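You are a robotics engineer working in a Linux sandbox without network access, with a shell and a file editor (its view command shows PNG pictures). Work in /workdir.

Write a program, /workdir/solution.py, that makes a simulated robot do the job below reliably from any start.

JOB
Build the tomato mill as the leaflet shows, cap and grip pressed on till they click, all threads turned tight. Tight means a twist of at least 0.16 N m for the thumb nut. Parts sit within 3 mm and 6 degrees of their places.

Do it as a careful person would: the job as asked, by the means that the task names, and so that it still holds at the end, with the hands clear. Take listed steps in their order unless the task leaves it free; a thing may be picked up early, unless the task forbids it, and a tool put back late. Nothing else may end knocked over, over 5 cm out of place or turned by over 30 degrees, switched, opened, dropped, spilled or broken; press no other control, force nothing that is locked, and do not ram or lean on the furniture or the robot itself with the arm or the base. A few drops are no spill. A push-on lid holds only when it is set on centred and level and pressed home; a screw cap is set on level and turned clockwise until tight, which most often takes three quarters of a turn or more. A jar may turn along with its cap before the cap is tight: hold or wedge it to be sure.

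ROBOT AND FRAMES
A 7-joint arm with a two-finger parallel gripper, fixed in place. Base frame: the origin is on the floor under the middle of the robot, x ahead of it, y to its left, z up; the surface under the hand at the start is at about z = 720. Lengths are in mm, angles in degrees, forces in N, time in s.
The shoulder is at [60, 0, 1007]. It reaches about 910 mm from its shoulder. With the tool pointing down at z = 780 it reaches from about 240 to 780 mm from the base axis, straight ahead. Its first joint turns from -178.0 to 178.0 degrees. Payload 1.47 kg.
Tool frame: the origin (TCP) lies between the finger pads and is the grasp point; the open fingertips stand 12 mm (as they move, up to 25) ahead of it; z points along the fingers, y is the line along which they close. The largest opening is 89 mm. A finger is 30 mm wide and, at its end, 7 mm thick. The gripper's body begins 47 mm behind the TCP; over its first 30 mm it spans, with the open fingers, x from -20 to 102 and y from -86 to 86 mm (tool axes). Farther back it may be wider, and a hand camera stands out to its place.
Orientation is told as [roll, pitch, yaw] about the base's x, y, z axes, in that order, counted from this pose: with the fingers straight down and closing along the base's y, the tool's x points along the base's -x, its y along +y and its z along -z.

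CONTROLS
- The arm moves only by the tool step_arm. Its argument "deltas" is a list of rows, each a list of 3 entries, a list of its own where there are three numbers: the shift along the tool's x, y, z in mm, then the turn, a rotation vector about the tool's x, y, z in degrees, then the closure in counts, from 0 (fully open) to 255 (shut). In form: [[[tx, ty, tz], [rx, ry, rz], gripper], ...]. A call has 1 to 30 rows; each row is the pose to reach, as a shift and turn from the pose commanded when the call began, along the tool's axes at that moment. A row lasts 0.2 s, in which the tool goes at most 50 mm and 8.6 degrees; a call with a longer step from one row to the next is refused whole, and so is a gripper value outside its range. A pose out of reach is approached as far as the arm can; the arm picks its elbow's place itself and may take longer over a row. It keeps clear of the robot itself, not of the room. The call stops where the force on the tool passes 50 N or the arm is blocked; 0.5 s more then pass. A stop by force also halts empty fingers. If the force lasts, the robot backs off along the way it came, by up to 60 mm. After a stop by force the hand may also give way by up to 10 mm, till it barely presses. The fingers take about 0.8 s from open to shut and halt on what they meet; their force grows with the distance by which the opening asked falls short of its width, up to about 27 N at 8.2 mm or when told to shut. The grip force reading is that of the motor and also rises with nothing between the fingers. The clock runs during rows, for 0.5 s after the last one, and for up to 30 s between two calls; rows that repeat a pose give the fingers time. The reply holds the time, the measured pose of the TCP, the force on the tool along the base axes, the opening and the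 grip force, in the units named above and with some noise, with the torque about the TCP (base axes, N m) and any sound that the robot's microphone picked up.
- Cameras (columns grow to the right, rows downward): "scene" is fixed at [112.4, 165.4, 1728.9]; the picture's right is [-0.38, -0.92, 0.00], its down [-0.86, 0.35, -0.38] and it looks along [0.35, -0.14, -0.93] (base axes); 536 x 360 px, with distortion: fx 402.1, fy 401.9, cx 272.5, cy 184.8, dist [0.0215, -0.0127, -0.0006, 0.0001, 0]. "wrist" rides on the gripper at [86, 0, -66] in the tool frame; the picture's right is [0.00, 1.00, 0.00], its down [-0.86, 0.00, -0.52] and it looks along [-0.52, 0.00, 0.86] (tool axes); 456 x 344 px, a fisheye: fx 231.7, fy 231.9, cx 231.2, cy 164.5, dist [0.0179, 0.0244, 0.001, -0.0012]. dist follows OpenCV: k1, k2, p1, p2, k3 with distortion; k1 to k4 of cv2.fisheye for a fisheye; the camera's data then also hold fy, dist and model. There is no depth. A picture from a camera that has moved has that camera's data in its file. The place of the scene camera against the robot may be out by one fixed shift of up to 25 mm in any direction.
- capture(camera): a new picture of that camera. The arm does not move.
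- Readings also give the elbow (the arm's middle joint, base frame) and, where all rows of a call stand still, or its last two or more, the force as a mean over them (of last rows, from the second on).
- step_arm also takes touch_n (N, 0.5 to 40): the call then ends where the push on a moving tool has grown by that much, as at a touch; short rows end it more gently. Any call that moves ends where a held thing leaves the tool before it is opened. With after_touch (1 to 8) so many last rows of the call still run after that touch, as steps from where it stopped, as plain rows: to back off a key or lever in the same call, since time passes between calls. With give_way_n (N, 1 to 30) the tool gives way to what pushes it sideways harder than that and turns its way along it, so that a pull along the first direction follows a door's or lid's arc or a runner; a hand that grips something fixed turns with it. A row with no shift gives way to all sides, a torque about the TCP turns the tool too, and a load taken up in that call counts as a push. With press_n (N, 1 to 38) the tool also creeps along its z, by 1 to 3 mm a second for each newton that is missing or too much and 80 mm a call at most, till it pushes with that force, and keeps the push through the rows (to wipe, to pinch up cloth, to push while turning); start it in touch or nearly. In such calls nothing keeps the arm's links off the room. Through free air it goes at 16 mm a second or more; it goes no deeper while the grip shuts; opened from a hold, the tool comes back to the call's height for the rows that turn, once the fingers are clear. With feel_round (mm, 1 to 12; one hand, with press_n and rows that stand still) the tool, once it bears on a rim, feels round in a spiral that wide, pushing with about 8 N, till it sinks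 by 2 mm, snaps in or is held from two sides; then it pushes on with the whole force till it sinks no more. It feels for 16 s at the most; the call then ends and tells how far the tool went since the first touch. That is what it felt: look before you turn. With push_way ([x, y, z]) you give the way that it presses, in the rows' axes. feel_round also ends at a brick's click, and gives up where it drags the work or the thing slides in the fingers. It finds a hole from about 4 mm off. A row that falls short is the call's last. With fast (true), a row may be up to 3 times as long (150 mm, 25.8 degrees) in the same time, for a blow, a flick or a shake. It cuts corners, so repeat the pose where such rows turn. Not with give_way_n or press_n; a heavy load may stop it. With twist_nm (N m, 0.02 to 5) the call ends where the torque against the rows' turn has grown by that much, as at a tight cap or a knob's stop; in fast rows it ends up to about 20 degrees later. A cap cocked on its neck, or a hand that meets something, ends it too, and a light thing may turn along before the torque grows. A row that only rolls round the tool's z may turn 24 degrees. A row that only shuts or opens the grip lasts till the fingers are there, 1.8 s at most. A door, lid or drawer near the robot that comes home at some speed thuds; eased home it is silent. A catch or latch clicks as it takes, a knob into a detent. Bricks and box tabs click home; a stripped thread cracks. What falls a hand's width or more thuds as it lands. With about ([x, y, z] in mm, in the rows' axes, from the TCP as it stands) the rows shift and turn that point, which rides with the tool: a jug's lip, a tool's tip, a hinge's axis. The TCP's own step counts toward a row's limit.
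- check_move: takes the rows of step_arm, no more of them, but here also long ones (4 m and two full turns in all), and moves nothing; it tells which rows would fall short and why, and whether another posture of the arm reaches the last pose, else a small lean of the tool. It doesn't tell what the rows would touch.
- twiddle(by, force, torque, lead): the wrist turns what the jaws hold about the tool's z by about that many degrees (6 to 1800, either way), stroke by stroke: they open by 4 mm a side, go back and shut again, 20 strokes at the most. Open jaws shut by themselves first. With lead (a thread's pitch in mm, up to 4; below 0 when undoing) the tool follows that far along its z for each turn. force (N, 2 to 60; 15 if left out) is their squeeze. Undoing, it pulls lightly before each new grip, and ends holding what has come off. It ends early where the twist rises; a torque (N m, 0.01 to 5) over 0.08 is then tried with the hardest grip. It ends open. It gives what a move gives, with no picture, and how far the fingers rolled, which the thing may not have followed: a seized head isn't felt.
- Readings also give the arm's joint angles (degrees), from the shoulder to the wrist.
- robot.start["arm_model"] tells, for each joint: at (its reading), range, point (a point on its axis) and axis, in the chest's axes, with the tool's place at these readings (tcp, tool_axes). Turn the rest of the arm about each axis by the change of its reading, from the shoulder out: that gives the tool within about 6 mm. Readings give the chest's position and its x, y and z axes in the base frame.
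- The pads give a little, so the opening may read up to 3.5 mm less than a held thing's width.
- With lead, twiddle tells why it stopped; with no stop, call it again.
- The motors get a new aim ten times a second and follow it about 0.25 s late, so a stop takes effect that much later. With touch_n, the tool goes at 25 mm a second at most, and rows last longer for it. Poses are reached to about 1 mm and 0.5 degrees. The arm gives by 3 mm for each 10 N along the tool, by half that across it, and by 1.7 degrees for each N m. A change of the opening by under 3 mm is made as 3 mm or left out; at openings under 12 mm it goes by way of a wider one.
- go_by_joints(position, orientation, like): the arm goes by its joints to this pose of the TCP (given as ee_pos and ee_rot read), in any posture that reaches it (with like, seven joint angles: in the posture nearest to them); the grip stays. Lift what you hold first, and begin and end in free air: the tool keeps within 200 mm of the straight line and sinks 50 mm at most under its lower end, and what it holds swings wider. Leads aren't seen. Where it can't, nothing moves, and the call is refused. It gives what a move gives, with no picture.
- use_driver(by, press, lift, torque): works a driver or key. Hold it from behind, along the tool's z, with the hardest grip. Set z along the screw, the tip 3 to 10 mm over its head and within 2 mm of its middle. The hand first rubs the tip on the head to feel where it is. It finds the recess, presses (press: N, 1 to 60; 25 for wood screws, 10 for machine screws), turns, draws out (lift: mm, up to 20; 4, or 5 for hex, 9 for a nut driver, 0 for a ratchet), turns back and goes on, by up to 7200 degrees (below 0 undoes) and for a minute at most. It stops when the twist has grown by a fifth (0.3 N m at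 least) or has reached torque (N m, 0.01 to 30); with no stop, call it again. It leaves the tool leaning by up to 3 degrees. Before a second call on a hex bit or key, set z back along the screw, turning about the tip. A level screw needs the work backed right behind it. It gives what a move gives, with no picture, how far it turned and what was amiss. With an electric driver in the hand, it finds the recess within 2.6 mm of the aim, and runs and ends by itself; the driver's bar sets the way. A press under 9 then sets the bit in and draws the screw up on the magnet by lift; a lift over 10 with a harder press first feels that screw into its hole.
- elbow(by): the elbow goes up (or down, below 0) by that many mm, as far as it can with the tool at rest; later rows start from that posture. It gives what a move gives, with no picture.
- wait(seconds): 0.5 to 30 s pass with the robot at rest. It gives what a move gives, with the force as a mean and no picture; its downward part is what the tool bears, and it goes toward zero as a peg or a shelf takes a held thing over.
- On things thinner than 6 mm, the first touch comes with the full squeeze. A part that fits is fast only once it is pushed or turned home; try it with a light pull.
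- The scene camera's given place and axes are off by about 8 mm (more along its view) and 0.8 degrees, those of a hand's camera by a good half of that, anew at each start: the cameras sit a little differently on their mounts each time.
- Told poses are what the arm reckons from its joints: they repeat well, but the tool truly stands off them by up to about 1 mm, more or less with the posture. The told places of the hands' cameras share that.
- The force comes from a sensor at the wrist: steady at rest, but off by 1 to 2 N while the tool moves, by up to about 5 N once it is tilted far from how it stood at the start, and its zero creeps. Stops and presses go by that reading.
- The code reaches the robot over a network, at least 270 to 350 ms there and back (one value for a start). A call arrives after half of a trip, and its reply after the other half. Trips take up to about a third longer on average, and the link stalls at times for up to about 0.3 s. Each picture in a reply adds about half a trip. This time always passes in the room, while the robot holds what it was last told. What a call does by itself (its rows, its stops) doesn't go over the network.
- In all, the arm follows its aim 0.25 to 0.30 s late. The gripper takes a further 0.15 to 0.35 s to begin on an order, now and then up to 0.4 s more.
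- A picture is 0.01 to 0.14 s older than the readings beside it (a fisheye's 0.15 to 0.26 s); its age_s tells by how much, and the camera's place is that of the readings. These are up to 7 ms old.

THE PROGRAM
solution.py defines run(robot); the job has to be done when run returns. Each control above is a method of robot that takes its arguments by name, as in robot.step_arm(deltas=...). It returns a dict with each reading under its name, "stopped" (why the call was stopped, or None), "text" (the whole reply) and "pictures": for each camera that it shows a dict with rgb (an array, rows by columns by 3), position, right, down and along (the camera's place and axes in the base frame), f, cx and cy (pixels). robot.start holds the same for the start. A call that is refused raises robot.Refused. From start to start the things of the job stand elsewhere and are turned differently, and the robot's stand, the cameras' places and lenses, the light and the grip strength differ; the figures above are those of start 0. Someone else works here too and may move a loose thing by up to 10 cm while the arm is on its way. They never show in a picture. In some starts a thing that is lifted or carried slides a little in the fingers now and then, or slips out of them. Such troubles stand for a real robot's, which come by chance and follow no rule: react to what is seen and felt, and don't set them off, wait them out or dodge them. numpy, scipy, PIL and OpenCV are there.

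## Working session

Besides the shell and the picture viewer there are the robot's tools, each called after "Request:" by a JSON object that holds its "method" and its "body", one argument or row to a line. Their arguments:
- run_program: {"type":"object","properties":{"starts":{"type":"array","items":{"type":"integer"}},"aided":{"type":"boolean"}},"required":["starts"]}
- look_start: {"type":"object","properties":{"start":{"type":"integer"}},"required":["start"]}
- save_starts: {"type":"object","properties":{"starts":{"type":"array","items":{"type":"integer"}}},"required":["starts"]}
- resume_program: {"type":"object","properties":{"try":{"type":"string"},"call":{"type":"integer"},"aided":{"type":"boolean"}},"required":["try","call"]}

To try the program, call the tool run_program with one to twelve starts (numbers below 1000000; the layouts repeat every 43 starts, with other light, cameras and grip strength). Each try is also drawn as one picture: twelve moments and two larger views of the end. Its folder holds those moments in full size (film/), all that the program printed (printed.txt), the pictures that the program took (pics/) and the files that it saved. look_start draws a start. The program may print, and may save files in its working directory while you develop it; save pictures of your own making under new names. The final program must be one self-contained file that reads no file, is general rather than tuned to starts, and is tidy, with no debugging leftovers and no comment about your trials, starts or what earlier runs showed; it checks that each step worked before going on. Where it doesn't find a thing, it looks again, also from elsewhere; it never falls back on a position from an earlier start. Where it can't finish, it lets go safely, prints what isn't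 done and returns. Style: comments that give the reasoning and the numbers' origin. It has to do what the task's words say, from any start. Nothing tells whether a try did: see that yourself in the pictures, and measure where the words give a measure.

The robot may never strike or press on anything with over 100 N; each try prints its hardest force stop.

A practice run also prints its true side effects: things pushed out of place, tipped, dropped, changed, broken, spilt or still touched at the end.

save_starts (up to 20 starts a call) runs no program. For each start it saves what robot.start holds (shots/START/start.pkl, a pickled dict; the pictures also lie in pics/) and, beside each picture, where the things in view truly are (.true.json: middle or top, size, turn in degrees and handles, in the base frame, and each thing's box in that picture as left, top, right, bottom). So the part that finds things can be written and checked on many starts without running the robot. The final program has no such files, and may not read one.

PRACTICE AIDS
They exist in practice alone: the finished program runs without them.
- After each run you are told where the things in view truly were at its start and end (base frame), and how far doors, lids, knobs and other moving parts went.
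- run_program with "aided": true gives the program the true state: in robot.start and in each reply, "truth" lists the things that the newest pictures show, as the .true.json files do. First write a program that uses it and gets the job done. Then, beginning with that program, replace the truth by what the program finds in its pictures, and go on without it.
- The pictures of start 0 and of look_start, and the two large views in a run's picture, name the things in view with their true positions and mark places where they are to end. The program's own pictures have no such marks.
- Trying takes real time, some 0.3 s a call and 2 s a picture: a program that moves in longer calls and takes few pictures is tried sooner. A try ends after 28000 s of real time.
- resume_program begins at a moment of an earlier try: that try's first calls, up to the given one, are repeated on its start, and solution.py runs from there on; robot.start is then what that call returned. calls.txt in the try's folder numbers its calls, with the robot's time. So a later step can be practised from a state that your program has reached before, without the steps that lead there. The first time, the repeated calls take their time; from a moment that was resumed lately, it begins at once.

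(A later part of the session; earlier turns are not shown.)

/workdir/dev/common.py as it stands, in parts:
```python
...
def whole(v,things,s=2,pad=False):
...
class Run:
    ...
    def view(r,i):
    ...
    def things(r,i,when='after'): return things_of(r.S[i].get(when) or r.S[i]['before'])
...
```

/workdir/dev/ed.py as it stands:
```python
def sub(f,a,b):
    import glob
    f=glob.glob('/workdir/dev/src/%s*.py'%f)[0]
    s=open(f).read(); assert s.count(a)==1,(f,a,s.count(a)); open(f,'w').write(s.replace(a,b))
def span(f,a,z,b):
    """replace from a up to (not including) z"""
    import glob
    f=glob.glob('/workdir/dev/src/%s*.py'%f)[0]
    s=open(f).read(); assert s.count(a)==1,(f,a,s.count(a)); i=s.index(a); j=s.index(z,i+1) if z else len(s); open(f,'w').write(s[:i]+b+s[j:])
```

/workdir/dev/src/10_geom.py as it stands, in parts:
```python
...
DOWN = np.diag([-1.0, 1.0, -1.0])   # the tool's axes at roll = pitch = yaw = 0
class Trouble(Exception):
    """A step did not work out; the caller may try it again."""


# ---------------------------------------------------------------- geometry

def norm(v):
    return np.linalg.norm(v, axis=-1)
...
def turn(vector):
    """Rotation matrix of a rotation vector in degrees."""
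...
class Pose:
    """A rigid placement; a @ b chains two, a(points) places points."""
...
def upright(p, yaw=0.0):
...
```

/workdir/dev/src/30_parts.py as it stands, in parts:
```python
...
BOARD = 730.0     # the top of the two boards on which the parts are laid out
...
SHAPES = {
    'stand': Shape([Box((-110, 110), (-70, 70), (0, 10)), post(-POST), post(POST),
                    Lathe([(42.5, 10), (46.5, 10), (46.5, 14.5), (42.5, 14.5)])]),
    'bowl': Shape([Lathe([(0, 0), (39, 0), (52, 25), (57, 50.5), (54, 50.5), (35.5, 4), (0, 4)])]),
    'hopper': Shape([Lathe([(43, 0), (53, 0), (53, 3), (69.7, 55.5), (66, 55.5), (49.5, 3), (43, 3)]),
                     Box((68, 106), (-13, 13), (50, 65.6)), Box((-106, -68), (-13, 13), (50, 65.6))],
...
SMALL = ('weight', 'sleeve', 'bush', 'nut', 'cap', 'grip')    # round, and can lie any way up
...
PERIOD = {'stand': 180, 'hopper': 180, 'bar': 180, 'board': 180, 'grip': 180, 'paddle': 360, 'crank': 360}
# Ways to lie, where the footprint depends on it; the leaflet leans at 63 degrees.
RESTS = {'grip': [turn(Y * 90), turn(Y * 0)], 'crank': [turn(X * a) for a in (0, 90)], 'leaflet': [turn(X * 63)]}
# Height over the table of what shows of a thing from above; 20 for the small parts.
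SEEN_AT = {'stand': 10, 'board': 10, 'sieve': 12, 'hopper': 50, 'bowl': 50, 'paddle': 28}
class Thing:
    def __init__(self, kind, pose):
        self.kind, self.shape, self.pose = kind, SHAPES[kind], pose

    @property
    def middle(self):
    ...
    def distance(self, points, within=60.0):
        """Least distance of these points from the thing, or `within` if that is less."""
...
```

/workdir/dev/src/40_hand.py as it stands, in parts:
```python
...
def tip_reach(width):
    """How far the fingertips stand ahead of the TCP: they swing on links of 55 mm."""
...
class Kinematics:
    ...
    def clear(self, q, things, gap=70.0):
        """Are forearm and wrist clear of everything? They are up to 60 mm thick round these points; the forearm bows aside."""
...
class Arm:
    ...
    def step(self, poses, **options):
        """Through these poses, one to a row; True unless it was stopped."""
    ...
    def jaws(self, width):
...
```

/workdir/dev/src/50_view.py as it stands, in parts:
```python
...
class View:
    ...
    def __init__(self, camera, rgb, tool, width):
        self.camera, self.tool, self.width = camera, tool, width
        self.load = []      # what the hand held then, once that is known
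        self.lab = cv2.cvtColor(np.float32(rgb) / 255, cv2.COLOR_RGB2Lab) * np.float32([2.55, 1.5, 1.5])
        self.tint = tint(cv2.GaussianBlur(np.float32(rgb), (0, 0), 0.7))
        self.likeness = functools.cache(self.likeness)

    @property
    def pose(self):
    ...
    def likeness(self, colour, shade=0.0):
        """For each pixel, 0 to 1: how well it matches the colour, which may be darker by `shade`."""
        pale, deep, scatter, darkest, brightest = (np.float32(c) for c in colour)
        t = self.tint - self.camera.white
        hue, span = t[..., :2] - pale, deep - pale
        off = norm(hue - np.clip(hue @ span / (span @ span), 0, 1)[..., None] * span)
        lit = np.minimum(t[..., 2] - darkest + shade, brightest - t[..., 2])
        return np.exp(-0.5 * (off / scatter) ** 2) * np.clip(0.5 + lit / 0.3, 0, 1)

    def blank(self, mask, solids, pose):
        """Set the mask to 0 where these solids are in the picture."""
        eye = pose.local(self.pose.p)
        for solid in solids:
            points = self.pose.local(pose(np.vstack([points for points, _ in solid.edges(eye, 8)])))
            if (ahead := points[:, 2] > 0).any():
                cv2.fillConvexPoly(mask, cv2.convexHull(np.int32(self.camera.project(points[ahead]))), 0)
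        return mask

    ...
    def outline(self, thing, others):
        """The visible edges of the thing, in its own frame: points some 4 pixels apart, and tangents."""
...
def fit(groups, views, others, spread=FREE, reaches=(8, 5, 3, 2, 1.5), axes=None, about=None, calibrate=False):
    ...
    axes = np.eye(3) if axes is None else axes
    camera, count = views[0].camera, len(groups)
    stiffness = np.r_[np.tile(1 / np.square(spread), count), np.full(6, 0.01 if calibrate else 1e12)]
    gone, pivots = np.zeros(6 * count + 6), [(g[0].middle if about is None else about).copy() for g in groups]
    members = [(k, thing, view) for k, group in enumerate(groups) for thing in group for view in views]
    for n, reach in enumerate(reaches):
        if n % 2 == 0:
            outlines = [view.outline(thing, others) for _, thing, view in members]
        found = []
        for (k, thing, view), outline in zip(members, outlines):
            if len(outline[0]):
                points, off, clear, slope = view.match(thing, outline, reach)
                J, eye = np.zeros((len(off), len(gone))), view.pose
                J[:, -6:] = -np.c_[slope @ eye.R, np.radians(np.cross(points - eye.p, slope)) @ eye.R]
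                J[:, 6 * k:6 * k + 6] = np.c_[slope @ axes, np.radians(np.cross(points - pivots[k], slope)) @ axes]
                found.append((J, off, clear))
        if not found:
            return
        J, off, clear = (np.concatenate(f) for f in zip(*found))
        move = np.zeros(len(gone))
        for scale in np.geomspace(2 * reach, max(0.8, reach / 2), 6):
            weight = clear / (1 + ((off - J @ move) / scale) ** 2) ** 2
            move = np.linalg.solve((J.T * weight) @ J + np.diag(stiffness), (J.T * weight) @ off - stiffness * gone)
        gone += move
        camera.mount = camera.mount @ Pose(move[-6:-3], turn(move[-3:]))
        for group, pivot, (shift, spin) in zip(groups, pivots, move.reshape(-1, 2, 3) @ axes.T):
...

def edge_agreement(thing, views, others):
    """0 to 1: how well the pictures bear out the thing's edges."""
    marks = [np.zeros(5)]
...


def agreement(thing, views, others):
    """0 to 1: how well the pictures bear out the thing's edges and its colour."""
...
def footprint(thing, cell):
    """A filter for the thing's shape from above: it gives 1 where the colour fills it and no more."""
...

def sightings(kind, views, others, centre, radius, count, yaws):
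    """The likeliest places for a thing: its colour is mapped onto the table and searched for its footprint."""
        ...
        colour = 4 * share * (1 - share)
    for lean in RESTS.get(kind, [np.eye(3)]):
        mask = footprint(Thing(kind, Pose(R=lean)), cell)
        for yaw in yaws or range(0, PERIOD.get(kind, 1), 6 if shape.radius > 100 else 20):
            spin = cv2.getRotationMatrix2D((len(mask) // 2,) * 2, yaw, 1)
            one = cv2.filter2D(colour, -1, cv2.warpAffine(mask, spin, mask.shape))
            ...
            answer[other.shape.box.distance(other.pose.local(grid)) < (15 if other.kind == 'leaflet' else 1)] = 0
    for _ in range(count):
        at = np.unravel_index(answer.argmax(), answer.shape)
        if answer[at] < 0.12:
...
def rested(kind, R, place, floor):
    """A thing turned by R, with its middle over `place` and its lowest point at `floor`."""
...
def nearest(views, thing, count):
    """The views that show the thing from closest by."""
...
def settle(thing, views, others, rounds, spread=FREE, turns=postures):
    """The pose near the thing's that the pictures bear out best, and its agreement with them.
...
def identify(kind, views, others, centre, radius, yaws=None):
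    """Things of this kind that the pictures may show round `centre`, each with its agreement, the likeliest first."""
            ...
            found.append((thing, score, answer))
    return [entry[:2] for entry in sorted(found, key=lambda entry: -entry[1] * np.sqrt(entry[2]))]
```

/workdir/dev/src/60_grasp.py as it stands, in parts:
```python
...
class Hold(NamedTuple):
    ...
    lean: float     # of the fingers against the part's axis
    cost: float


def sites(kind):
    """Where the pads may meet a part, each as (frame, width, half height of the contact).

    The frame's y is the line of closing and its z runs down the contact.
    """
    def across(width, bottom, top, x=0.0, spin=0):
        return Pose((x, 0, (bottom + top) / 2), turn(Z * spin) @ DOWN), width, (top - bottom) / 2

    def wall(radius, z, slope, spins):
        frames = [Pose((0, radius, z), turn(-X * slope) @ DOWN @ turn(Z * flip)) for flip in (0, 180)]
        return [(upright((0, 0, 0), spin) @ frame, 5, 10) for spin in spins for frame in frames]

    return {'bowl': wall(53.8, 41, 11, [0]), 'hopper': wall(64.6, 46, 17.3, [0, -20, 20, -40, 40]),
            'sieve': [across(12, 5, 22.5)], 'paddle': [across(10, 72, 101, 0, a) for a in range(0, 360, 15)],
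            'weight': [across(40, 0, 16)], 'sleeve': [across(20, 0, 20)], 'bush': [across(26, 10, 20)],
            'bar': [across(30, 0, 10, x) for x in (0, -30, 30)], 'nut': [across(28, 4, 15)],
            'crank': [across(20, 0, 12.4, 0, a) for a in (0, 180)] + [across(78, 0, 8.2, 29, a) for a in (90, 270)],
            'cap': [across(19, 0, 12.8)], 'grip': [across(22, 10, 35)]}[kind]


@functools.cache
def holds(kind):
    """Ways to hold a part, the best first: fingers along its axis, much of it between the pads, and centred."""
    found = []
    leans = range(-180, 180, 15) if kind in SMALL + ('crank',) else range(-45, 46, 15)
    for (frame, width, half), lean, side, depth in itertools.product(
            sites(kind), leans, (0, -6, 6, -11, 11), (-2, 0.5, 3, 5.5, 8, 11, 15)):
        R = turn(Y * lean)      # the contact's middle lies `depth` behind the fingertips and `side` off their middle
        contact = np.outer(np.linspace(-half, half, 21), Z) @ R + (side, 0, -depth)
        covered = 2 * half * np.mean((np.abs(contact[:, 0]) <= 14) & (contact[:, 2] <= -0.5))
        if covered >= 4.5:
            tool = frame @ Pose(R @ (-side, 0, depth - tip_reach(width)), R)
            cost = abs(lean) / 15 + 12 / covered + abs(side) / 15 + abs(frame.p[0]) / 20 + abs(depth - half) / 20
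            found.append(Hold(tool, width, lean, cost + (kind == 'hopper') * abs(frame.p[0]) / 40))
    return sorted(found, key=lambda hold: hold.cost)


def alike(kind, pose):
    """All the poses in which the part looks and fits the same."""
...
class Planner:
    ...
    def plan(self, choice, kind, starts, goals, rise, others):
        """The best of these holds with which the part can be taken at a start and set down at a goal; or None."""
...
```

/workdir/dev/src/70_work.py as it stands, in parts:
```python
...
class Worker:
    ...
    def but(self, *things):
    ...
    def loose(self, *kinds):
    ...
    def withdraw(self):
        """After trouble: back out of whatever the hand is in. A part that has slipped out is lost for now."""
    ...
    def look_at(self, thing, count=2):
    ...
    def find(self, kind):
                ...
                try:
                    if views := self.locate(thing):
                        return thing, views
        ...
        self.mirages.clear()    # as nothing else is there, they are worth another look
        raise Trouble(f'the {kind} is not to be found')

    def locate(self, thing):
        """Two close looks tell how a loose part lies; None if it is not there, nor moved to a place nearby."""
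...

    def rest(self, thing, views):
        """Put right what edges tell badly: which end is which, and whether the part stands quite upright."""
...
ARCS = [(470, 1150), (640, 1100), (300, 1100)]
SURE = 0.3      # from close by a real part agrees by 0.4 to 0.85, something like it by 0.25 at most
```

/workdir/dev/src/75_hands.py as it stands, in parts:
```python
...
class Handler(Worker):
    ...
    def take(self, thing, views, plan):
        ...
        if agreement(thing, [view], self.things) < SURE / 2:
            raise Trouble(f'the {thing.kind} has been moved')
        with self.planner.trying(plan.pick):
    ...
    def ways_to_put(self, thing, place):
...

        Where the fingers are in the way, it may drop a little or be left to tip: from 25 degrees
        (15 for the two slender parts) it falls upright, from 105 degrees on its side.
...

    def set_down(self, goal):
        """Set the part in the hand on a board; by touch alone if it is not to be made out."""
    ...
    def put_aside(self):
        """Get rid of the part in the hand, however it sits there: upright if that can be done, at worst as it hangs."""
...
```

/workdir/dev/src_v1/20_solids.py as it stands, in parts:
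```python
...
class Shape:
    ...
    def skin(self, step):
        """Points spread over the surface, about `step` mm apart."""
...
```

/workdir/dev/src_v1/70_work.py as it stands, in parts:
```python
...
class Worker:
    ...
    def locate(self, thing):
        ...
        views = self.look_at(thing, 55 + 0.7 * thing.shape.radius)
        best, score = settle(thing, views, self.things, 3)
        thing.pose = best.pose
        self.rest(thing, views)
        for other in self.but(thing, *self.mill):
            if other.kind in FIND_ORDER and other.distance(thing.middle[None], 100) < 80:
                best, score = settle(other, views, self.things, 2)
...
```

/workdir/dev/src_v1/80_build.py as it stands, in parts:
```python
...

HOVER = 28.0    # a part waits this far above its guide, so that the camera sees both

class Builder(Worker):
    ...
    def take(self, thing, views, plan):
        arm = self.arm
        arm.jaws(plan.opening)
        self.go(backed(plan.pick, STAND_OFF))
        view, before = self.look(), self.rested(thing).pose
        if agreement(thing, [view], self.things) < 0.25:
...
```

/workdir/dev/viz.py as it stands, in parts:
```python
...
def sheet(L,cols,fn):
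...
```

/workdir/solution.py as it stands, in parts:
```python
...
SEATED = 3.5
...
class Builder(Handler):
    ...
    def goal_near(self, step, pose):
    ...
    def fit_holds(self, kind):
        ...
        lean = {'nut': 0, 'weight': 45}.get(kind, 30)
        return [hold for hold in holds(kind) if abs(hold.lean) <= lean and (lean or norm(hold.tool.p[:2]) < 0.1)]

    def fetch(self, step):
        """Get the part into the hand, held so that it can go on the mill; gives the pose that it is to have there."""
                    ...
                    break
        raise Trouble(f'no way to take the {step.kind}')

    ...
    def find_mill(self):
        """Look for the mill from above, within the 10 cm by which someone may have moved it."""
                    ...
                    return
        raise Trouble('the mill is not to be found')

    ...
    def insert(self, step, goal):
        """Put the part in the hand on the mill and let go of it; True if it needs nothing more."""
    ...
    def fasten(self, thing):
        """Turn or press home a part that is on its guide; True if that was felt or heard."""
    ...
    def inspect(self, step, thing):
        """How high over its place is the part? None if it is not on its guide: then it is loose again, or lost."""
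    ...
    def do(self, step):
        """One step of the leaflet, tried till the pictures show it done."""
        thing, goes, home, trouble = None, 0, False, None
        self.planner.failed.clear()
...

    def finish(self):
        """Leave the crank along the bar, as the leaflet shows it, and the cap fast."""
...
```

```bash
cd /workdir; ls runs/028_start16 runs/028_start16/film; cat runs/028_start16/printed.txt | tail -5
```

```text
runs/028_start16:
calls.txt
film
film.png
log.txt
pics
printed.txt
solution.py

runs/028_start16/film:
00_0s.png
01_23s.png
02_93s.png
03_120s.png
04_153s.png
05_220s.png
06_278s.png
07_385s.png
08_480s.png
09_600s.png
10_825s.png
11_892s.png
```

```bash
cd /workdir/dev; cat > x.py <<'EOF'
from ed import *
sub('10','''    """A step did not work out; the caller may try it again."""
''','''    """A step did not work out; the caller may try it again."""


class Impasse(Trouble):
    """Every way has been tried; that is worth one more round at most."""
''')
sub('50','''        self.likeness = functools.cache(self.likeness)
''','''        self.likenesses = {}
''')
span('50','''        pale, deep, scatter, darkest, brightest = (np''','''    def blank(''','''        if (colour, shade) not in self.likenesses:
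            pale, deep, scatter, darkest, brightest = (np.float32(c) for c in colour)
            t = self.tint - self.camera.white
            hue, span = t[..., :2] - pale, deep - pale
            off = norm(hue - np.clip(hue @ span / (span @ span), 0, 1)[..., None] * span)
            lit = np.minimum(t[..., 2] - darkest + shade, brightest - t[..., 2])
            self.likenesses[colour, shade] = np.exp(-0.5 * (off / scatter) ** 2) * np.clip(0.5 + lit / 0.3, 0, 1)
        return self.likenesses[colour, shade]

''')
sub('70',"raise Trouble(f'the {kind} is not to be found')","raise Impasse(f'the {kind} is not to be found')")
sub('80',"raise Trouble('the mill is not to be found')","raise Impasse('the mill is not to be found')")
sub('80',"raise Trouble(f'no way to take the {step.kind}')","raise Impasse(f'no way to take the {step.kind}')")
EOF
python x.py; show(){ awk -v a="#$2" -v b="#$3" '$1==a{f=1} f{print} $1==b{exit}' $1/log.txt | grep -v ' go_b ' | cut -c1-170; }; show ../runs/028_start27 113 158; cat viz.py
```

```text
  #113 277s step1  p [396.3 -329.7 825.9] F [0.3 -0.1 0.5] T [0.00 0.03 0.00] w 10.1 q [-43 12 -1 127 0 40 37]  
  #114 279s step5  p [396.8 -329.5 871.3] F [-0.2 0.0 -2.0] T [0.00 -0.02 -0.02] w 10.1 q [-43 7 -1 125 0 48 38]  
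  #115 282s step4  p [396.3 -329.7 1000.5] F [-0.5 0.2 -0.3] T [-0.02 -0.07 -0.02] w 0.0 q [-42 -1 -2 113 0 68 38] STOP stopped in row 4: the held thing left the tool; th
TROUBLE a move was stopped (stopped in row 4: the held thing left the tool; the commanded pose is now the measured one)
  #116 283s wait {'seconds': 0.5} p [396.3 -329.7 1000.3] F [-0.3 0.0 -0.2] T [-0.01 -0.05 -0.01] w 0.0 q [-42 -1 -2 113 0 68 38]  
  #117 285s step1  p [396.3 -329.7 1000.3] F [-0.2 0.0 -0.1] T [-0.01 -0.03 -0.01] w 88.6 q [-42 -1 -2 113 0 68 38]  
  #119 picture 34
  #121 picture 35
see_mill d [-0.19 0.23 -0.07] sc 0.70 stand [463.0 57.6 808.6] tilt 0.0 yaw 88.8 err [-0.0 -0.4 0.6] true tilt 0 yaw -91 (0.6s)
inspect False off [-3.3 -6.4 -28.0] sc 0.31 paddle [463.5 56.1 829.0] tilt 5.3 yaw 177.2 err [104.5 360.1 42.0] true tilt 36 yaw 93 (6.7s)
  #123 picture 36
  #125 picture 37
locate paddle [465.7 59.0 819.9] tilt 13.0 yaw -167.1 err [106.7 363.0 32.9] true tilt 36 yaw 93 sc [0.46 0.32] (7.0s)
plan lean 0 cost 0.4 tool [0.0 0.0 96.1] open 25 goal [464.2 57.4 794.9] tilt 0 (0.1s)
  #126 314s step1  p [463.7 56.2 945.8] F [0.1 -0.2 0.1] T [0.01 0.01 -0.02] w 24.8 q [4 -10 4 132 1 58 59]  
  #128 picture 38
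TROUBLE the paddle has been moved
  #129 318s wait {'seconds': 0.5} p [480.5 71.1 901.7] F [-0.1 0.1 0.3] T [-0.03 -0.02 -0.01] w 24.8 q [7 5 5 121 -7 66 3]  
  #131 picture 39
  #133 picture 40
locate paddle [467.1 60.0 812.8] tilt 19.0 yaw -162.4 err [108.1 364.0 25.8] true tilt 36 yaw 93 sc [0.32 0.41] (8.2s)
plan lean 0 cost 0.4 tool [0.0 0.0 96.1] open 25 goal [464.2 57.4 794.9] tilt 0 (0.1s)
  #134 334s step1  p [465.1 58.7 934.2] F [0.1 0.2 0.0] T [-0.04 0.01 -0.01] w 24.8 q [13 -10 -4 133 -1 56 -59]  
  #136 picture 41
TROUBLE the paddle has been moved
  #137 339s wait {'seconds': 0.5} p [487.6 77.9 892.2] F [-0.3 -0.2 0.4] T [0.01 -0.05 0.00] w 24.8 q [16 12 -1 114 -8 72 1]  
  #138 341s step1  p [488.3 77.9 920.5] F [-0.4 0.2 0.4] T [-0.05 -0.07 0.01] w 24.8 q [16 10 -1 112 -8 76 0]  
  #140 picture 42
  #142 picture 43
locate paddle [464.0 53.0 807.3] tilt 18.2 yaw -162.7 err [105.0 357.0 20.3] true tilt 36 yaw 93 sc [0.33 0.46] (9.1s)
plan lean 0 cost 0.7 tool [0.0 0.0 100.1] open 25 goal [464.2 57.4 794.9] tilt 0 (0.1s)
  #143 357s step1  p [467.1 59.8 929.1] F [-0.4 -0.3 -0.1] T [0.03 -0.06 0.00] w 24.8 q [14 -9 -5 133 -1 56 -60]  
  #145 picture 44
TROUBLE the paddle has been moved
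  #146 361s wait {'seconds': 0.5} p [481.8 73.5 890.4] F [-0.1 0.1 0.5] T [0.00 -0.02 -0.01] w 24.8 q [16 9 -1 118 -10 69 3]  
  #148 picture 45
  #150 picture 46
locate paddle [464.1 57.9 797.0] tilt 0.0 yaw -118.5 err [105.1 361.9 10.0] true tilt 36 yaw 93 sc [0.35 0.26] (10.0s)
plan lean 0 cost 1.8 tool [0.0 0.0 113.1] open 25 goal [464.2 57.4 794.9] tilt 0 (0.8s)
  #151 380s step1  p [463.9 53.1 924.1] F [-0.1 0.1 0.1] T [-0.01 -0.03 0.00] w 24.8 q [10 -9 -2 134 -0 55 -60]  
  #153 picture 47
  #154 383s step1  p [463.3 58.5 872.9] F [0.0 0.0 0.1] T [0.00 -0.01 -0.01] w 24.8 q [10 -4 -1 138 -0 46 -53]  
  #155 386s step12 {'touch_n': 5} p [463.2 58.3 842.3] F [-0.1 -0.1 0.1] T [0.01 -0.01 0.00] w 24.8 q [10 -0 -1 140 0 40 -54]  
  #156 388s step1  p [463.4 58.0 843.3] F [0.0 0.0 0.1] T [-0.02 0.00 0.00] w 0.0 q [10 -0 -1 140 0 40 -54]  
  #157 390s step1  p [463.4 58.0 843.3] F [-0.1 0.0 0.0] T [-0.01 -0.01 -0.01] w 24.8 q [10 -0 -1 140 0 40 -54]  
TROUBLE the fingers did not close on the paddle
  #158 391s wait {'seconds': 0.5} p [463.4 58.0 843.3] F [0.0 0.1 -0.1] T [-0.01 0.00 -0.01] w 24.8 q [10 -0 -1 140 0 40 -54]  
from base0 import *
def crop(c,P,half,n=400,gain=1.2):
    P=np.asarray(P,float); al=unit(P-c['position']); rt=np.cross(al,[0,0,1.])
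    rt=unit(rt) if np.linalg.norm(rt)>.15 else -np.array(c['right']); dn=np.cross(al,rt)
    g=np.linspace(-half,half,n); m=proj(c,P+g[None,:,None]*rt+g[:,None,None]*dn).astype(np.float32)
    return cv2.convertScaleAbs(cv2.remap(c['rgb'][...,::-1].copy(),m[...,0],m[...,1],cv2.INTER_CUBIC),alpha=gain)
def sheet(L,cols,fn):
    L=list(L)
    while len(L)%cols: L.append(np.zeros_like(L[0]))
    cv2.imwrite('/workdir/v/'+fn+('' if fn.endswith('.png') else '.png'),np.vstack([np.hstack(L[i:i+cols]) for i in range(0,len(L),cols)]))
```

```bash
cd /workdir/dev; cat > t2.py <<'EOF'
from common import *
r=Run('028_start27')
ims=[]
for i in (34,35,36,37):
    v=r.view(i); T=r.things(37); p=[t for t in T if t.kind=='paddle']
    ims.append(whole(v,p,1.5))
    print(i,[ (len(v.outline(p[0],T)[0]),len(v.outline(p[0],[])[0]))])
sheet(ims,2,'a')
EOF
OMP_NUM_THREADS=1 python t2.py
```

```text
34 [(73, 148)]
35 [(53, 135)]
36 [(59, 158)]
37 [(82, 166)]
```

View /workdir/v/a.png

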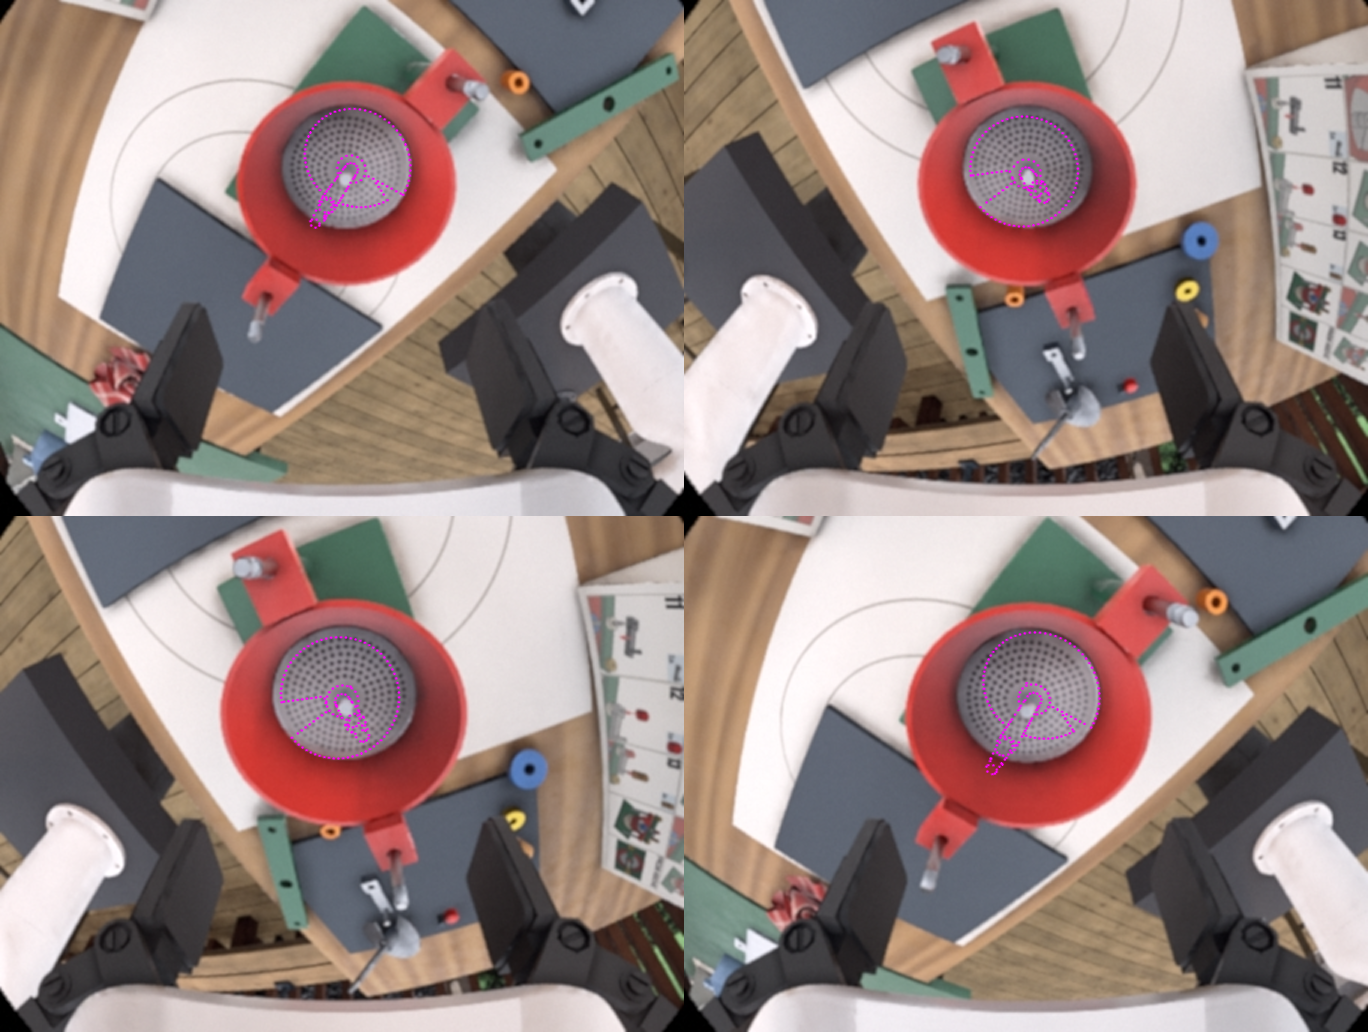

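```bash
cd /workdir/runs/028_start16; ls pics | head -70 | tr '\n' ' '; grep -n 'picture' log.txt | sed -n 14,30p; show(){ awk -v a="#$2" -v b="#$3" '$1==a{f=1} f{print} $1==b{exit}' $1/log.txt | cut -c1-170; }; show . 50 76
```

```text
000_scene.json 000_scene.png 000_wrist.json 000_wrist.png 005_wrist.json 005_wrist.png 007_wrist.json 007_wrist.png 010_wrist.json 010_wrist.png 012_wrist.json 012_wrist.png 015_wrist.json 015_wrist.png 018_wrist.json 018_wrist.png 020_wrist.json 020_wrist.png 023_wrist.json 023_wrist.png 026_wrist.json 026_wrist.png 028_wrist.json 028_wrist.png 032_wrist.json 032_wrist.png 041_wrist.json 041_wrist.png 044_wrist.json 044_wrist.png 054_wrist.json 054_wrist.png 057_wrist.json 057_wrist.png 059_wrist.json 059_wrist.png 062_wrist.json 062_wrist.png 065_wrist.json 065_wrist.png 077_wrist.json 077_wrist.png 079_wrist.json 079_wrist.png 082_wrist.json 082_wrist.png 084_wrist.json 084_wrist.png 086_wrist.json 086_wrist.png 088_wrist.json 088_wrist.png 091_wrist.json 091_wrist.png 093_wrist.json 093_wrist.png 095_wrist.json 095_wrist.png 098_wrist.json 098_wrist.png 100_wrist.json 100_wrist.png 102_wrist.json 102_wrist.png 105_wrist.json 105_wrist.png 107_wrist.json 107_wrist.png 109_wrist.json 109_wrist.png 69:  #42 picture 13
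71:  #44 picture 14
76:  #46 picture 15
78:  #48 picture 16
83:  #51 picture 17
93:  #60 picture 18
95:  #62 picture 19
99:  #64 picture 20
101:  #66 picture 21
103:  #68 picture 22
105:  #70 picture 23
107:  #72 picture 24
125:  #74 picture 25
127:  #76 picture 26
129:  #78 picture 27
131:  #80 picture 28
133:  #82 picture 29
  #50 126s go_b  p [198.0 550.1 835.9] F [-0.3 -0.2 0.0] T [0.01 -0.01 -0.01] w 24.8 q [70 38 2 84 9 73 -59]  
  #51 picture 17
  #52 128s step1  p [192.7 546.4 818.4] F [-0.4 -0.3 0.5] T [0.04 -0.02 -0.01] w 24.8 q [70 38 3 87 9 69 -59]  
  #53 131s step13 {'touch_n': 5} p [185.5 541.3 788.4] F [-0.5 -0.1 0.0] T [-0.01 -0.03 0.01] w 24.8 q [71 39 3 90 9 65 -59]  
  #54 133s step1  p [185.6 541.1 788.3] F [-0.1 -0.3 0.3] T [0.04 0.09 0.00] w 4.9 q [71 39 3 90 9 65 -59]  
  #55 134s step5  p [186.4 540.8 833.7] F [-0.3 -0.2 -2.5] T [0.10 -0.12 0.00] w 4.9 q [72 36 2 88 10 70 -58]  
  #56 137s go_b  p [349.6 383.1 958.9] F [1.2 -1.3 0.9] T [0.12 0.11 0.01] w 0.0 q [49 0 -3 120 20 58 -0] STOP the held thing left the tool; the commanded pose is now the
TROUBLE a move was stopped (the held thing left the tool; the commanded pose is now the measured one)
  #57 139s wait {'seconds': 0.5} p [345.2 385.6 956.1] F [-0.3 -0.3 -0.4] T [0.04 -0.01 -0.01] w 0.0 q [49 0 -2 120 20 58 -0]  
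  #58 141s step1  p [345.1 385.6 956.1] F [-0.3 -0.1 -0.1] T [0.00 -0.02 -0.01] w 88.7 q [49 0 -2 120 20 58 -0]  
  #59 143s go_b  p [372.1 374.8 967.0] F [-0.2 -0.2 -0.2] T [0.02 -0.03 -0.01] w 88.7 q [49 3 1 113 -0 64 -60]  
  #60 picture 18
  #61 147s go_b  p [372.8 374.4 966.8] F [-0.5 -0.5 -0.3] T [0.06 -0.07 -0.01] w 88.7 q [50 3 0 113 -0 64 60]  
  #62 picture 19
see_mill d [0.08 0.03 0.00] sc 0.81 stand [372.7 374.6 808.3] tilt 0.0 yaw 70.8 err [-0.3 0.6 0.3] true tilt 0 yaw -110 (0.3s)
inspect False off [-7.5 -7.8 2.5] sc 0.00 hopper [363.6 367.8 822.7] tilt 3.2 yaw 69.7 err [134.6 -161.2 60.7] true tilt 180 yaw -127 (3.1s)
  #63 153s go_b  p [-16.5 425.5 1050.2] F [-0.4 0.0 -0.4] T [0.02 -0.03 -0.01] w 88.7 q [98 -32 2 146 2 34 -1]  
  #64 picture 20
  #65 155s go_b  p [242.1 392.6 1050.8] F [-0.3 -0.3 -0.6] T [0.09 -0.09 0.00] w 88.7 q [64 -32 1 146 0 33 -0]  
  #66 picture 21
  #67 158s go_b  p [434.6 217.7 1050.2] F [-0.2 -0.1 -0.2] T [0.04 -0.08 -0.01] w 88.7 q [30 -32 0 146 0 33 -0]  
  #68 picture 22
  #69 160s go_b  p [491.3 -37.3 1049.8] F [-0.1 -0.2 -0.2] T [0.04 -0.07 -0.01] w 88.7 q [-4 -32 -1 146 -0 33 0]  
  #70 picture 23
  #71 163s go_b  p [392.2 -277.1 1049.8] F [-0.1 -0.5 -0.4] T [0.05 -0.05 0.00] w 88.7 q [-39 -32 -1 146 -1 33 1]  
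  #72 picture 24
take_stock    stand [372.7 374.6 808.3] tilt 0.0 yaw 70.8 err [-0.3 0.6 0.3] true tilt 0 yaw -110
   board [595.1 184.6 724.7] tilt 0.1 yaw 138.0
   board [199.4 588.7 724.5] tilt 0.5 yaw 136.4
   leaflet [684.7 494.4 853.2] tilt 63.0 yaw -44.8
   paddle [656.2 134.5 794.7] tilt 0.0 yaw -42.7 err [-1.8 0.5 2.7] true tilt 0 yaw -42
   sieve [210.3 715.5 740.3] tilt 0.0 yaw -1.3 err [-2.7 -0.5 -0.7] true tilt 0 yaw -44
   bar [505.0 83.1 733.4] tilt 0.8 yaw 138.1 err [0.0 -0.9 -1.6] true tilt 0 yaw -42
   weight [558.0 221.1 736.9] tilt 0.6 yaw -1.5 err [1.0 0.1 -1.1] true tilt 0 yaw -137
   sleeve [730.8 254.6 741.2] tilt 5.9 yaw 1.0 err [-0.2 0.6 1.2] true tilt 0 yaw -75
   sleeve [435.9 236.6 732.1] tilt 53.6 yaw -4.9 err [2.9 -1.4 3.1] true tilt 90 yaw -133
   nut [554.7 311.5 737.5] tilt 1.6 yaw -1.4 err [-0.3 0.5 0.5] true tilt 0 yaw -21
   nut [761.5 203.5 737.0] tilt 0.6 yaw -0.0 err [0.5 0.5 -0.0] true tilt 0 yaw -132
   cap [422.2 187.8 738.3] tilt 2.1 yaw 4.5 err [0.2 -0.2 0.3] true tilt 0 yaw -31
   bush [641.4 286.6 738.0] tilt 0.8 yaw -2.0 err [1.4 0.6 -2.0] true tilt 0 yaw 175
   crank [553.7 123.6 747.0] tilt 3.3 yaw 128.9 err [-0.3 -0.4 -0.0] true tilt 0 yaw 128
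   grip [475.5 248.5 740.3] tilt 89.3 yaw -13.8 err [0.5 0.5 -0.7] true tilt 90 yaw 167 (2.3s)
  #73 167s go_b  p [523.3 -386.6 1000.4] F [-0.4 -0.3 -0.4] T [0.02 -0.10 0.02] w 88.7 q [-38 5 -2 119 -0 23 0]  
  #74 picture 25
  #75 170s go_b  p [661.1 -50.7 1000.5] F [-0.2 -0.7 0.1] T [0.11 -0.09 0.04] w 88.7 q [-7 5 2 119 -1 23 1]  
  #76 picture 26
```

View /workdir/runs/028_start16/film/04_153s.png

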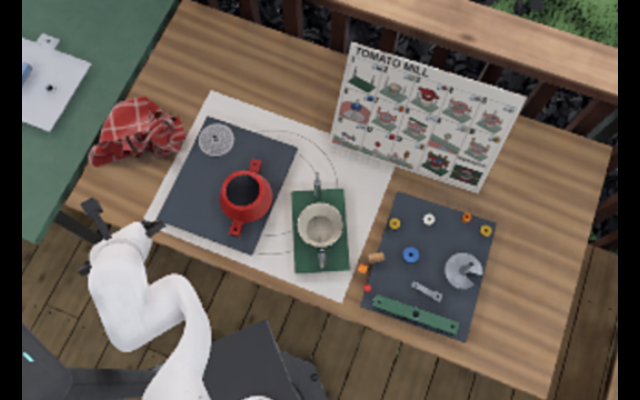

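```bash
cd /workdir/dev; cp -r src src_v28; cat > x.py <<'EOF'
from ed import *
span('30',"# Ways to lie, where","# Height over the table",'''# How things are laid out, as rotation vectors, where they are not just upright; the leaflet leans at 63 degrees.
RESTS = {'grip': [Y * 90, Y * 0], 'crank': [X * 0, X * 90], 'leaflet': [X * 63]}
# How a large part may lie once it has fallen; the angles follow from its outline.
TUMBLED = {'bowl': [X * 180], 'hopper': [X * 180, X * 72], 'paddle': [X * 35, X * 111], 'bar': [X * 90], 'crank': [Y * 197]}
''')
sub('30','''        self.kind, self.shape, self.pose = kind, SHAPES[kind], pose
''','''        self.kind, self.shape, self.pose = kind, SHAPES[kind], pose
        self.misses = 0     # how often the hand came for it and found nothing
''')
sub('50',"def sightings(kind, views, others, centre, radius, count, yaws):","def sightings(kind, rests, views, others, centre, radius, yaws):")
sub('50','''    for lean in RESTS.get(kind, [np.eye(3)]):
        mask = footprint(Thing(kind, Pose(R=lean)), cell)
        for yaw in yaws or range(0, PERIOD.get(kind, 1), 6 if shape.radius > 100 else 20):
''','''    for lean in map(turn, rests):
        mask = footprint(Thing(kind, Pose(R=lean)), cell)
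        period = PERIOD.get(kind, 1) if abs(lean[2, 2]) > 0.99 or kind == 'grip' else 360
        for yaw in yaws or range(0, period, 6 if shape.radius > 100 else 20):
''')
sub('50',"    for _ in range(count):\n        at = np.unravel","    for _ in range(6 if kind == 'grip' else 4):     # much is the colour of wood\n        at = np.unravel")
span('50',"    found = []\n    for thing, answer in sightings","    return [entry[:2]",'''    found = []
    for rests in [RESTS.get(kind, [0 * X])] + [[rest] for rest in TUMBLED.get(kind, [])]:
        seen = list(sightings(kind, rests, views, others, centre, radius, yaws))
        for thing, answer in [pair for pair in seen if pair[1] >= 0.6 * seen[0][1]]:
            thing, score = settle(thing, nearest(views, thing, 3), others, 2, spread, turns)
            if not any(t.kind == kind and norm(t.middle - thing.middle) < thing.shape.radius / 2 for t in others):
                found.append((thing, score, answer))
        if any(score > 1.5 * SURE for _, score, _ in found):
            break
''')
sub('70',"SURE = 0.3      # from close by a real part agrees by 0.4 to 0.85, something like it by 0.25 at most\n","")
sub('50',"def edge_agreement(","SURE = 0.3      # from close by a real part agrees by 0.4 to 0.85, something like it by 0.25 at most\n\n\ndef edge_agreement(")

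# grasps
span('60',"    cost: float\n","def alike(",'''    cost: float
    makeshift: bool     # good enough to move the part, but not to fit it


def across(width, bottom, top, x=0.0, spin=0, flip=0):
    """A site where the pads meet a part: (frame, width, half height of the contact).

    The frame's y is the line of closing and its z runs down the contact, or up it if flipped.
    """
    return Pose((x, 0, (bottom + top) / 2), turn(Z * spin) @ turn(Y * flip) @ DOWN), width, (top - bottom) / 2


def wall(radius, z, slope, spins, width=5, half=10, flip=0):
    """Sites on a sloping wall, with the camera to either side."""
    frames = [Pose((0, radius, z), turn(-X * slope) @ turn(Y * flip) @ DOWN @ turn(Z * roll)) for roll in (0, 180)]
    return [(upright((0, 0, 0), spin) @ frame, width, half) for spin in spins for frame in frames]


SITES = {'bowl': wall(53.8, 41, 11, [0]), 'hopper': wall(64.6, 46, 17.3, [0, -20, 20, -40, 40]),
         'sieve': [across(12, 5, 22.5)], 'paddle': [across(10, 72, 101, 0, a) for a in range(0, 360, 15)],
         'weight': [across(40, 0, 16)], 'sleeve': [across(20, 0, 20)], 'bush': [across(26, 10, 20)],
         'bar': [across(30, 0, 10, x) for x in (0, -30, 30)], 'nut': [across(28, 4, 15)],
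         'crank': [across(20, 0, 12.4, 0, a) for a in (0, 180)] + [across(78, 0, 8.2, 29, a) for a in (90, 270)],
         'cap': [across(19, 0, 12.8)], 'grip': [across(22, 10, 35)]}
# For parts that lie badly: the bowl's bottom, the hopper's narrow end and its rim by the ears, the bar's faces, the crank's pin.
MAKESHIFT = {'bowl': [across(83, 0, 5, flip=180)],
             'hopper': wall(50, 7, 17.3, [90], 10, 7, 180) + wall(64.6, 46, 17.3, [-60, 60]),
             'bar': [(Pose((x, 0, 5), turn(X * a) @ DOWN), 10, 15) for x in (-40, 40) for a in (-90, 90)],
             'crank': [across(8, 12, 33, 60, a) for a in range(0, 360, 45)]}


@functools.cache
def holds(kind):
    """Ways to hold a part, the best first: fingers along its axis, much of it between the pads, and centred."""
    found = []
    leans = range(-180, 180, 15) if kind in SMALL + ('crank',) else range(-60, 61, 15)
    for (k, (frame, width, half)), lean, side, depth in itertools.product(
            enumerate(SITES[kind] + MAKESHIFT.get(kind, [])), leans, (0, -6, 6, -11, 11), (-2, 0.5, 3, 5.5, 8, 11, 15)):
        R = turn(Y * lean)      # the contact's middle lies `depth` behind the fingertips and `side` off their middle
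        contact = np.outer(np.linspace(-half, half, 21), Z) @ R + (side, 0, -depth)
        covered = 2 * half * np.mean((np.abs(contact[:, 0]) <= 14) & (contact[:, 2] <= -0.5))
        if covered >= 4.5:
            tool = frame @ Pose(R @ (-side, 0, depth - tip_reach(width)), R)
            cost = abs(lean) / 15 + 12 / covered + abs(side) / 15 + abs(frame.p[0]) / 20 + abs(depth - half) / 20
            found.append(Hold(tool, width, lean, cost + (kind == 'hopper') * abs(frame.p[0]) / 40, k >= len(SITES[kind])))
    return sorted(found, key=lambda hold: hold.cost)


''')
sub('80','''        return [hold for hold in holds(kind) if abs(hold.lean) <= lean and (lean or norm(hold.tool.p[:2]) < 0.1)]''',
'''        return [hold for hold in holds(kind) if not hold.makeshift and abs(hold.lean) <= lean and (lean or norm(hold.tool.p[:2]) < 0.1)]''')

# looking
sub('70','''                    if views := self.locate(thing):''','''                    if thing.misses < 3 and (views := self.locate(thing)):''')
span('70','''    def locate(self, thing):''','''    def rest(self''','''    def make_out(self, thing, views, rounds=3):
        """Fit a loose part to close pictures, if they bear it out. A few edges fit anything: what is hidden counts against it."""
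        others = self.but(thing)
        best, score = settle(thing, views, others, rounds)
        shown, whole = (sum(len(view.outline(best, screens)[0]) for view in views) for screens in (others, []))
        if sure := score * min(1.2 * shown / (whole + 1), 1) > SURE:
            thing.pose = best.pose
            self.rest(thing, views)
        return sure

    def locate(self, thing):
        """Two close looks tell how a loose part lies; None if it is not there, nor moved to a place nearby."""
        for _ in range(3):
            views, others = self.look_at(thing), self.but(thing)
            if self.make_out(thing, views) and min(agreement(thing, [view], others) for view in views) > SURE / 2:
                for other in self.loose():      # the fingers have to get in between the part and those next to it
                    if other is not thing and other.distance(thing.pose(thing.shape.skin(8))) < 45:
                        self.make_out(other, views, 2)
                return views
            found = identify(thing.kind, views[-1:], others, thing.middle, 130)
            if not found or found[0][1] < SURE:
                return None
            thing.pose = found[0][0].pose
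        return None

''')
sub('75','''            raise Trouble(f'the {thing.kind} has been moved')''','''            thing.misses += 1
            raise Trouble(f'the {thing.kind} has been moved')''')
sub('75','''            arm.jaws(plan.opening)
            raise Trouble(f'the fingers did not close''','''            arm.jaws(plan.opening)
            thing.misses += 1
            raise Trouble(f'the fingers did not close''')
span('75','''        Where the fingers are in the way, it may drop''','''    def set_down(''','''        Where the fingers are in the way, it may drop a little or be left to tip.
        """
        kind = thing.kind
        rests = [0, 90, 180] if kind in SMALL else {'crank': [0, 90], 'hopper': [0, 72], 'paddle': [0, 35]}.get(kind, [0])
        for rest, tip, gap in itertools.product(rests, (0, 1), (0, 4)):
            tilt = rest + tip * (15 if rest else TIPS.get(kind, 25))
            yield rest, [rested(kind, turn(Z * yaw) @ turn(X * lean), place, BOARD + gap).pose
                         for lean in {tilt, -tilt % 360} for yaw in range(0, 360, 20)]

''')
sub('75',"HOVER = 28.0 ","# From these tilts a part falls upright; from 25 degrees if it is not listed.\nTIPS = {'grip': 15, 'bush': 15, 'paddle': 10, 'hopper': 40, 'sieve': 40, 'bowl': 75}\nHOVER = 28.0 ")
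sub('80','''        best, score = settle(thing, views, self.things, 3)
        thing.pose = best.pose
        if score < SURE:
            self.things.remove(thing)
''','''        if not self.make_out(thing, views):
            self.things.remove(thing)
''')
span('80','''        thing, goes, home, trouble = None, 0, False, None''','''    def finish(''','''        thing, goes, home, troubles = None, 0, False, []
        self.planner.failed.clear()
        self.mirages.clear()
        self.arm.sounds = ''
        while len(troubles) < 14 and sum(isinstance(trouble, Impasse) for trouble in troubles) < 2:
            try:
                if self.held and (goes != 1 or self.astray):    # a hold is worth a second go, not a third
                    thing = None
                    self.put_aside()
                if self.astray:
                    self.find_mill()
                if thing is None:
                    goes = 0
                    goal, thing = self.fetch(step), self.held
                if self.held:
                    goes, home = goes + 1, not step.proud
                    home = self.insert(step, self.goal_near(step, goal))
                height = self.inspect(step, thing)
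                if height is None:
                    thing = None
                    troubles.append(f'the {step.kind} does not stay in its place')
                elif home and height < SEATED:
                    return self.mill.append(thing)
                else:
                    home = self.fasten(thing)
                    troubles.append(f'the {step.kind} does not go home')
            except (Trouble, self.robot.Refused) as error:
                troubles.append(type(error)(str(error)))
                self.withdraw()
        raise Trouble(troubles[-1])

''')
EOF
python x.py; grep -n "troubles" src/80_build.py
```

```text
310:        thing, goes, home, troubles = None, 0, False, []
314:        while len(troubles) < 14 and sum(isinstance(trouble, Impasse) for trouble in troubles) < 2:
330:                    troubles.append(f'the {step.kind} does not stay in its place')
335:                    troubles.append(f'the {step.kind} does not go home')
337:                troubles.append(type(error)(str(error)))
339:        raise Trouble(troubles[-1])
```

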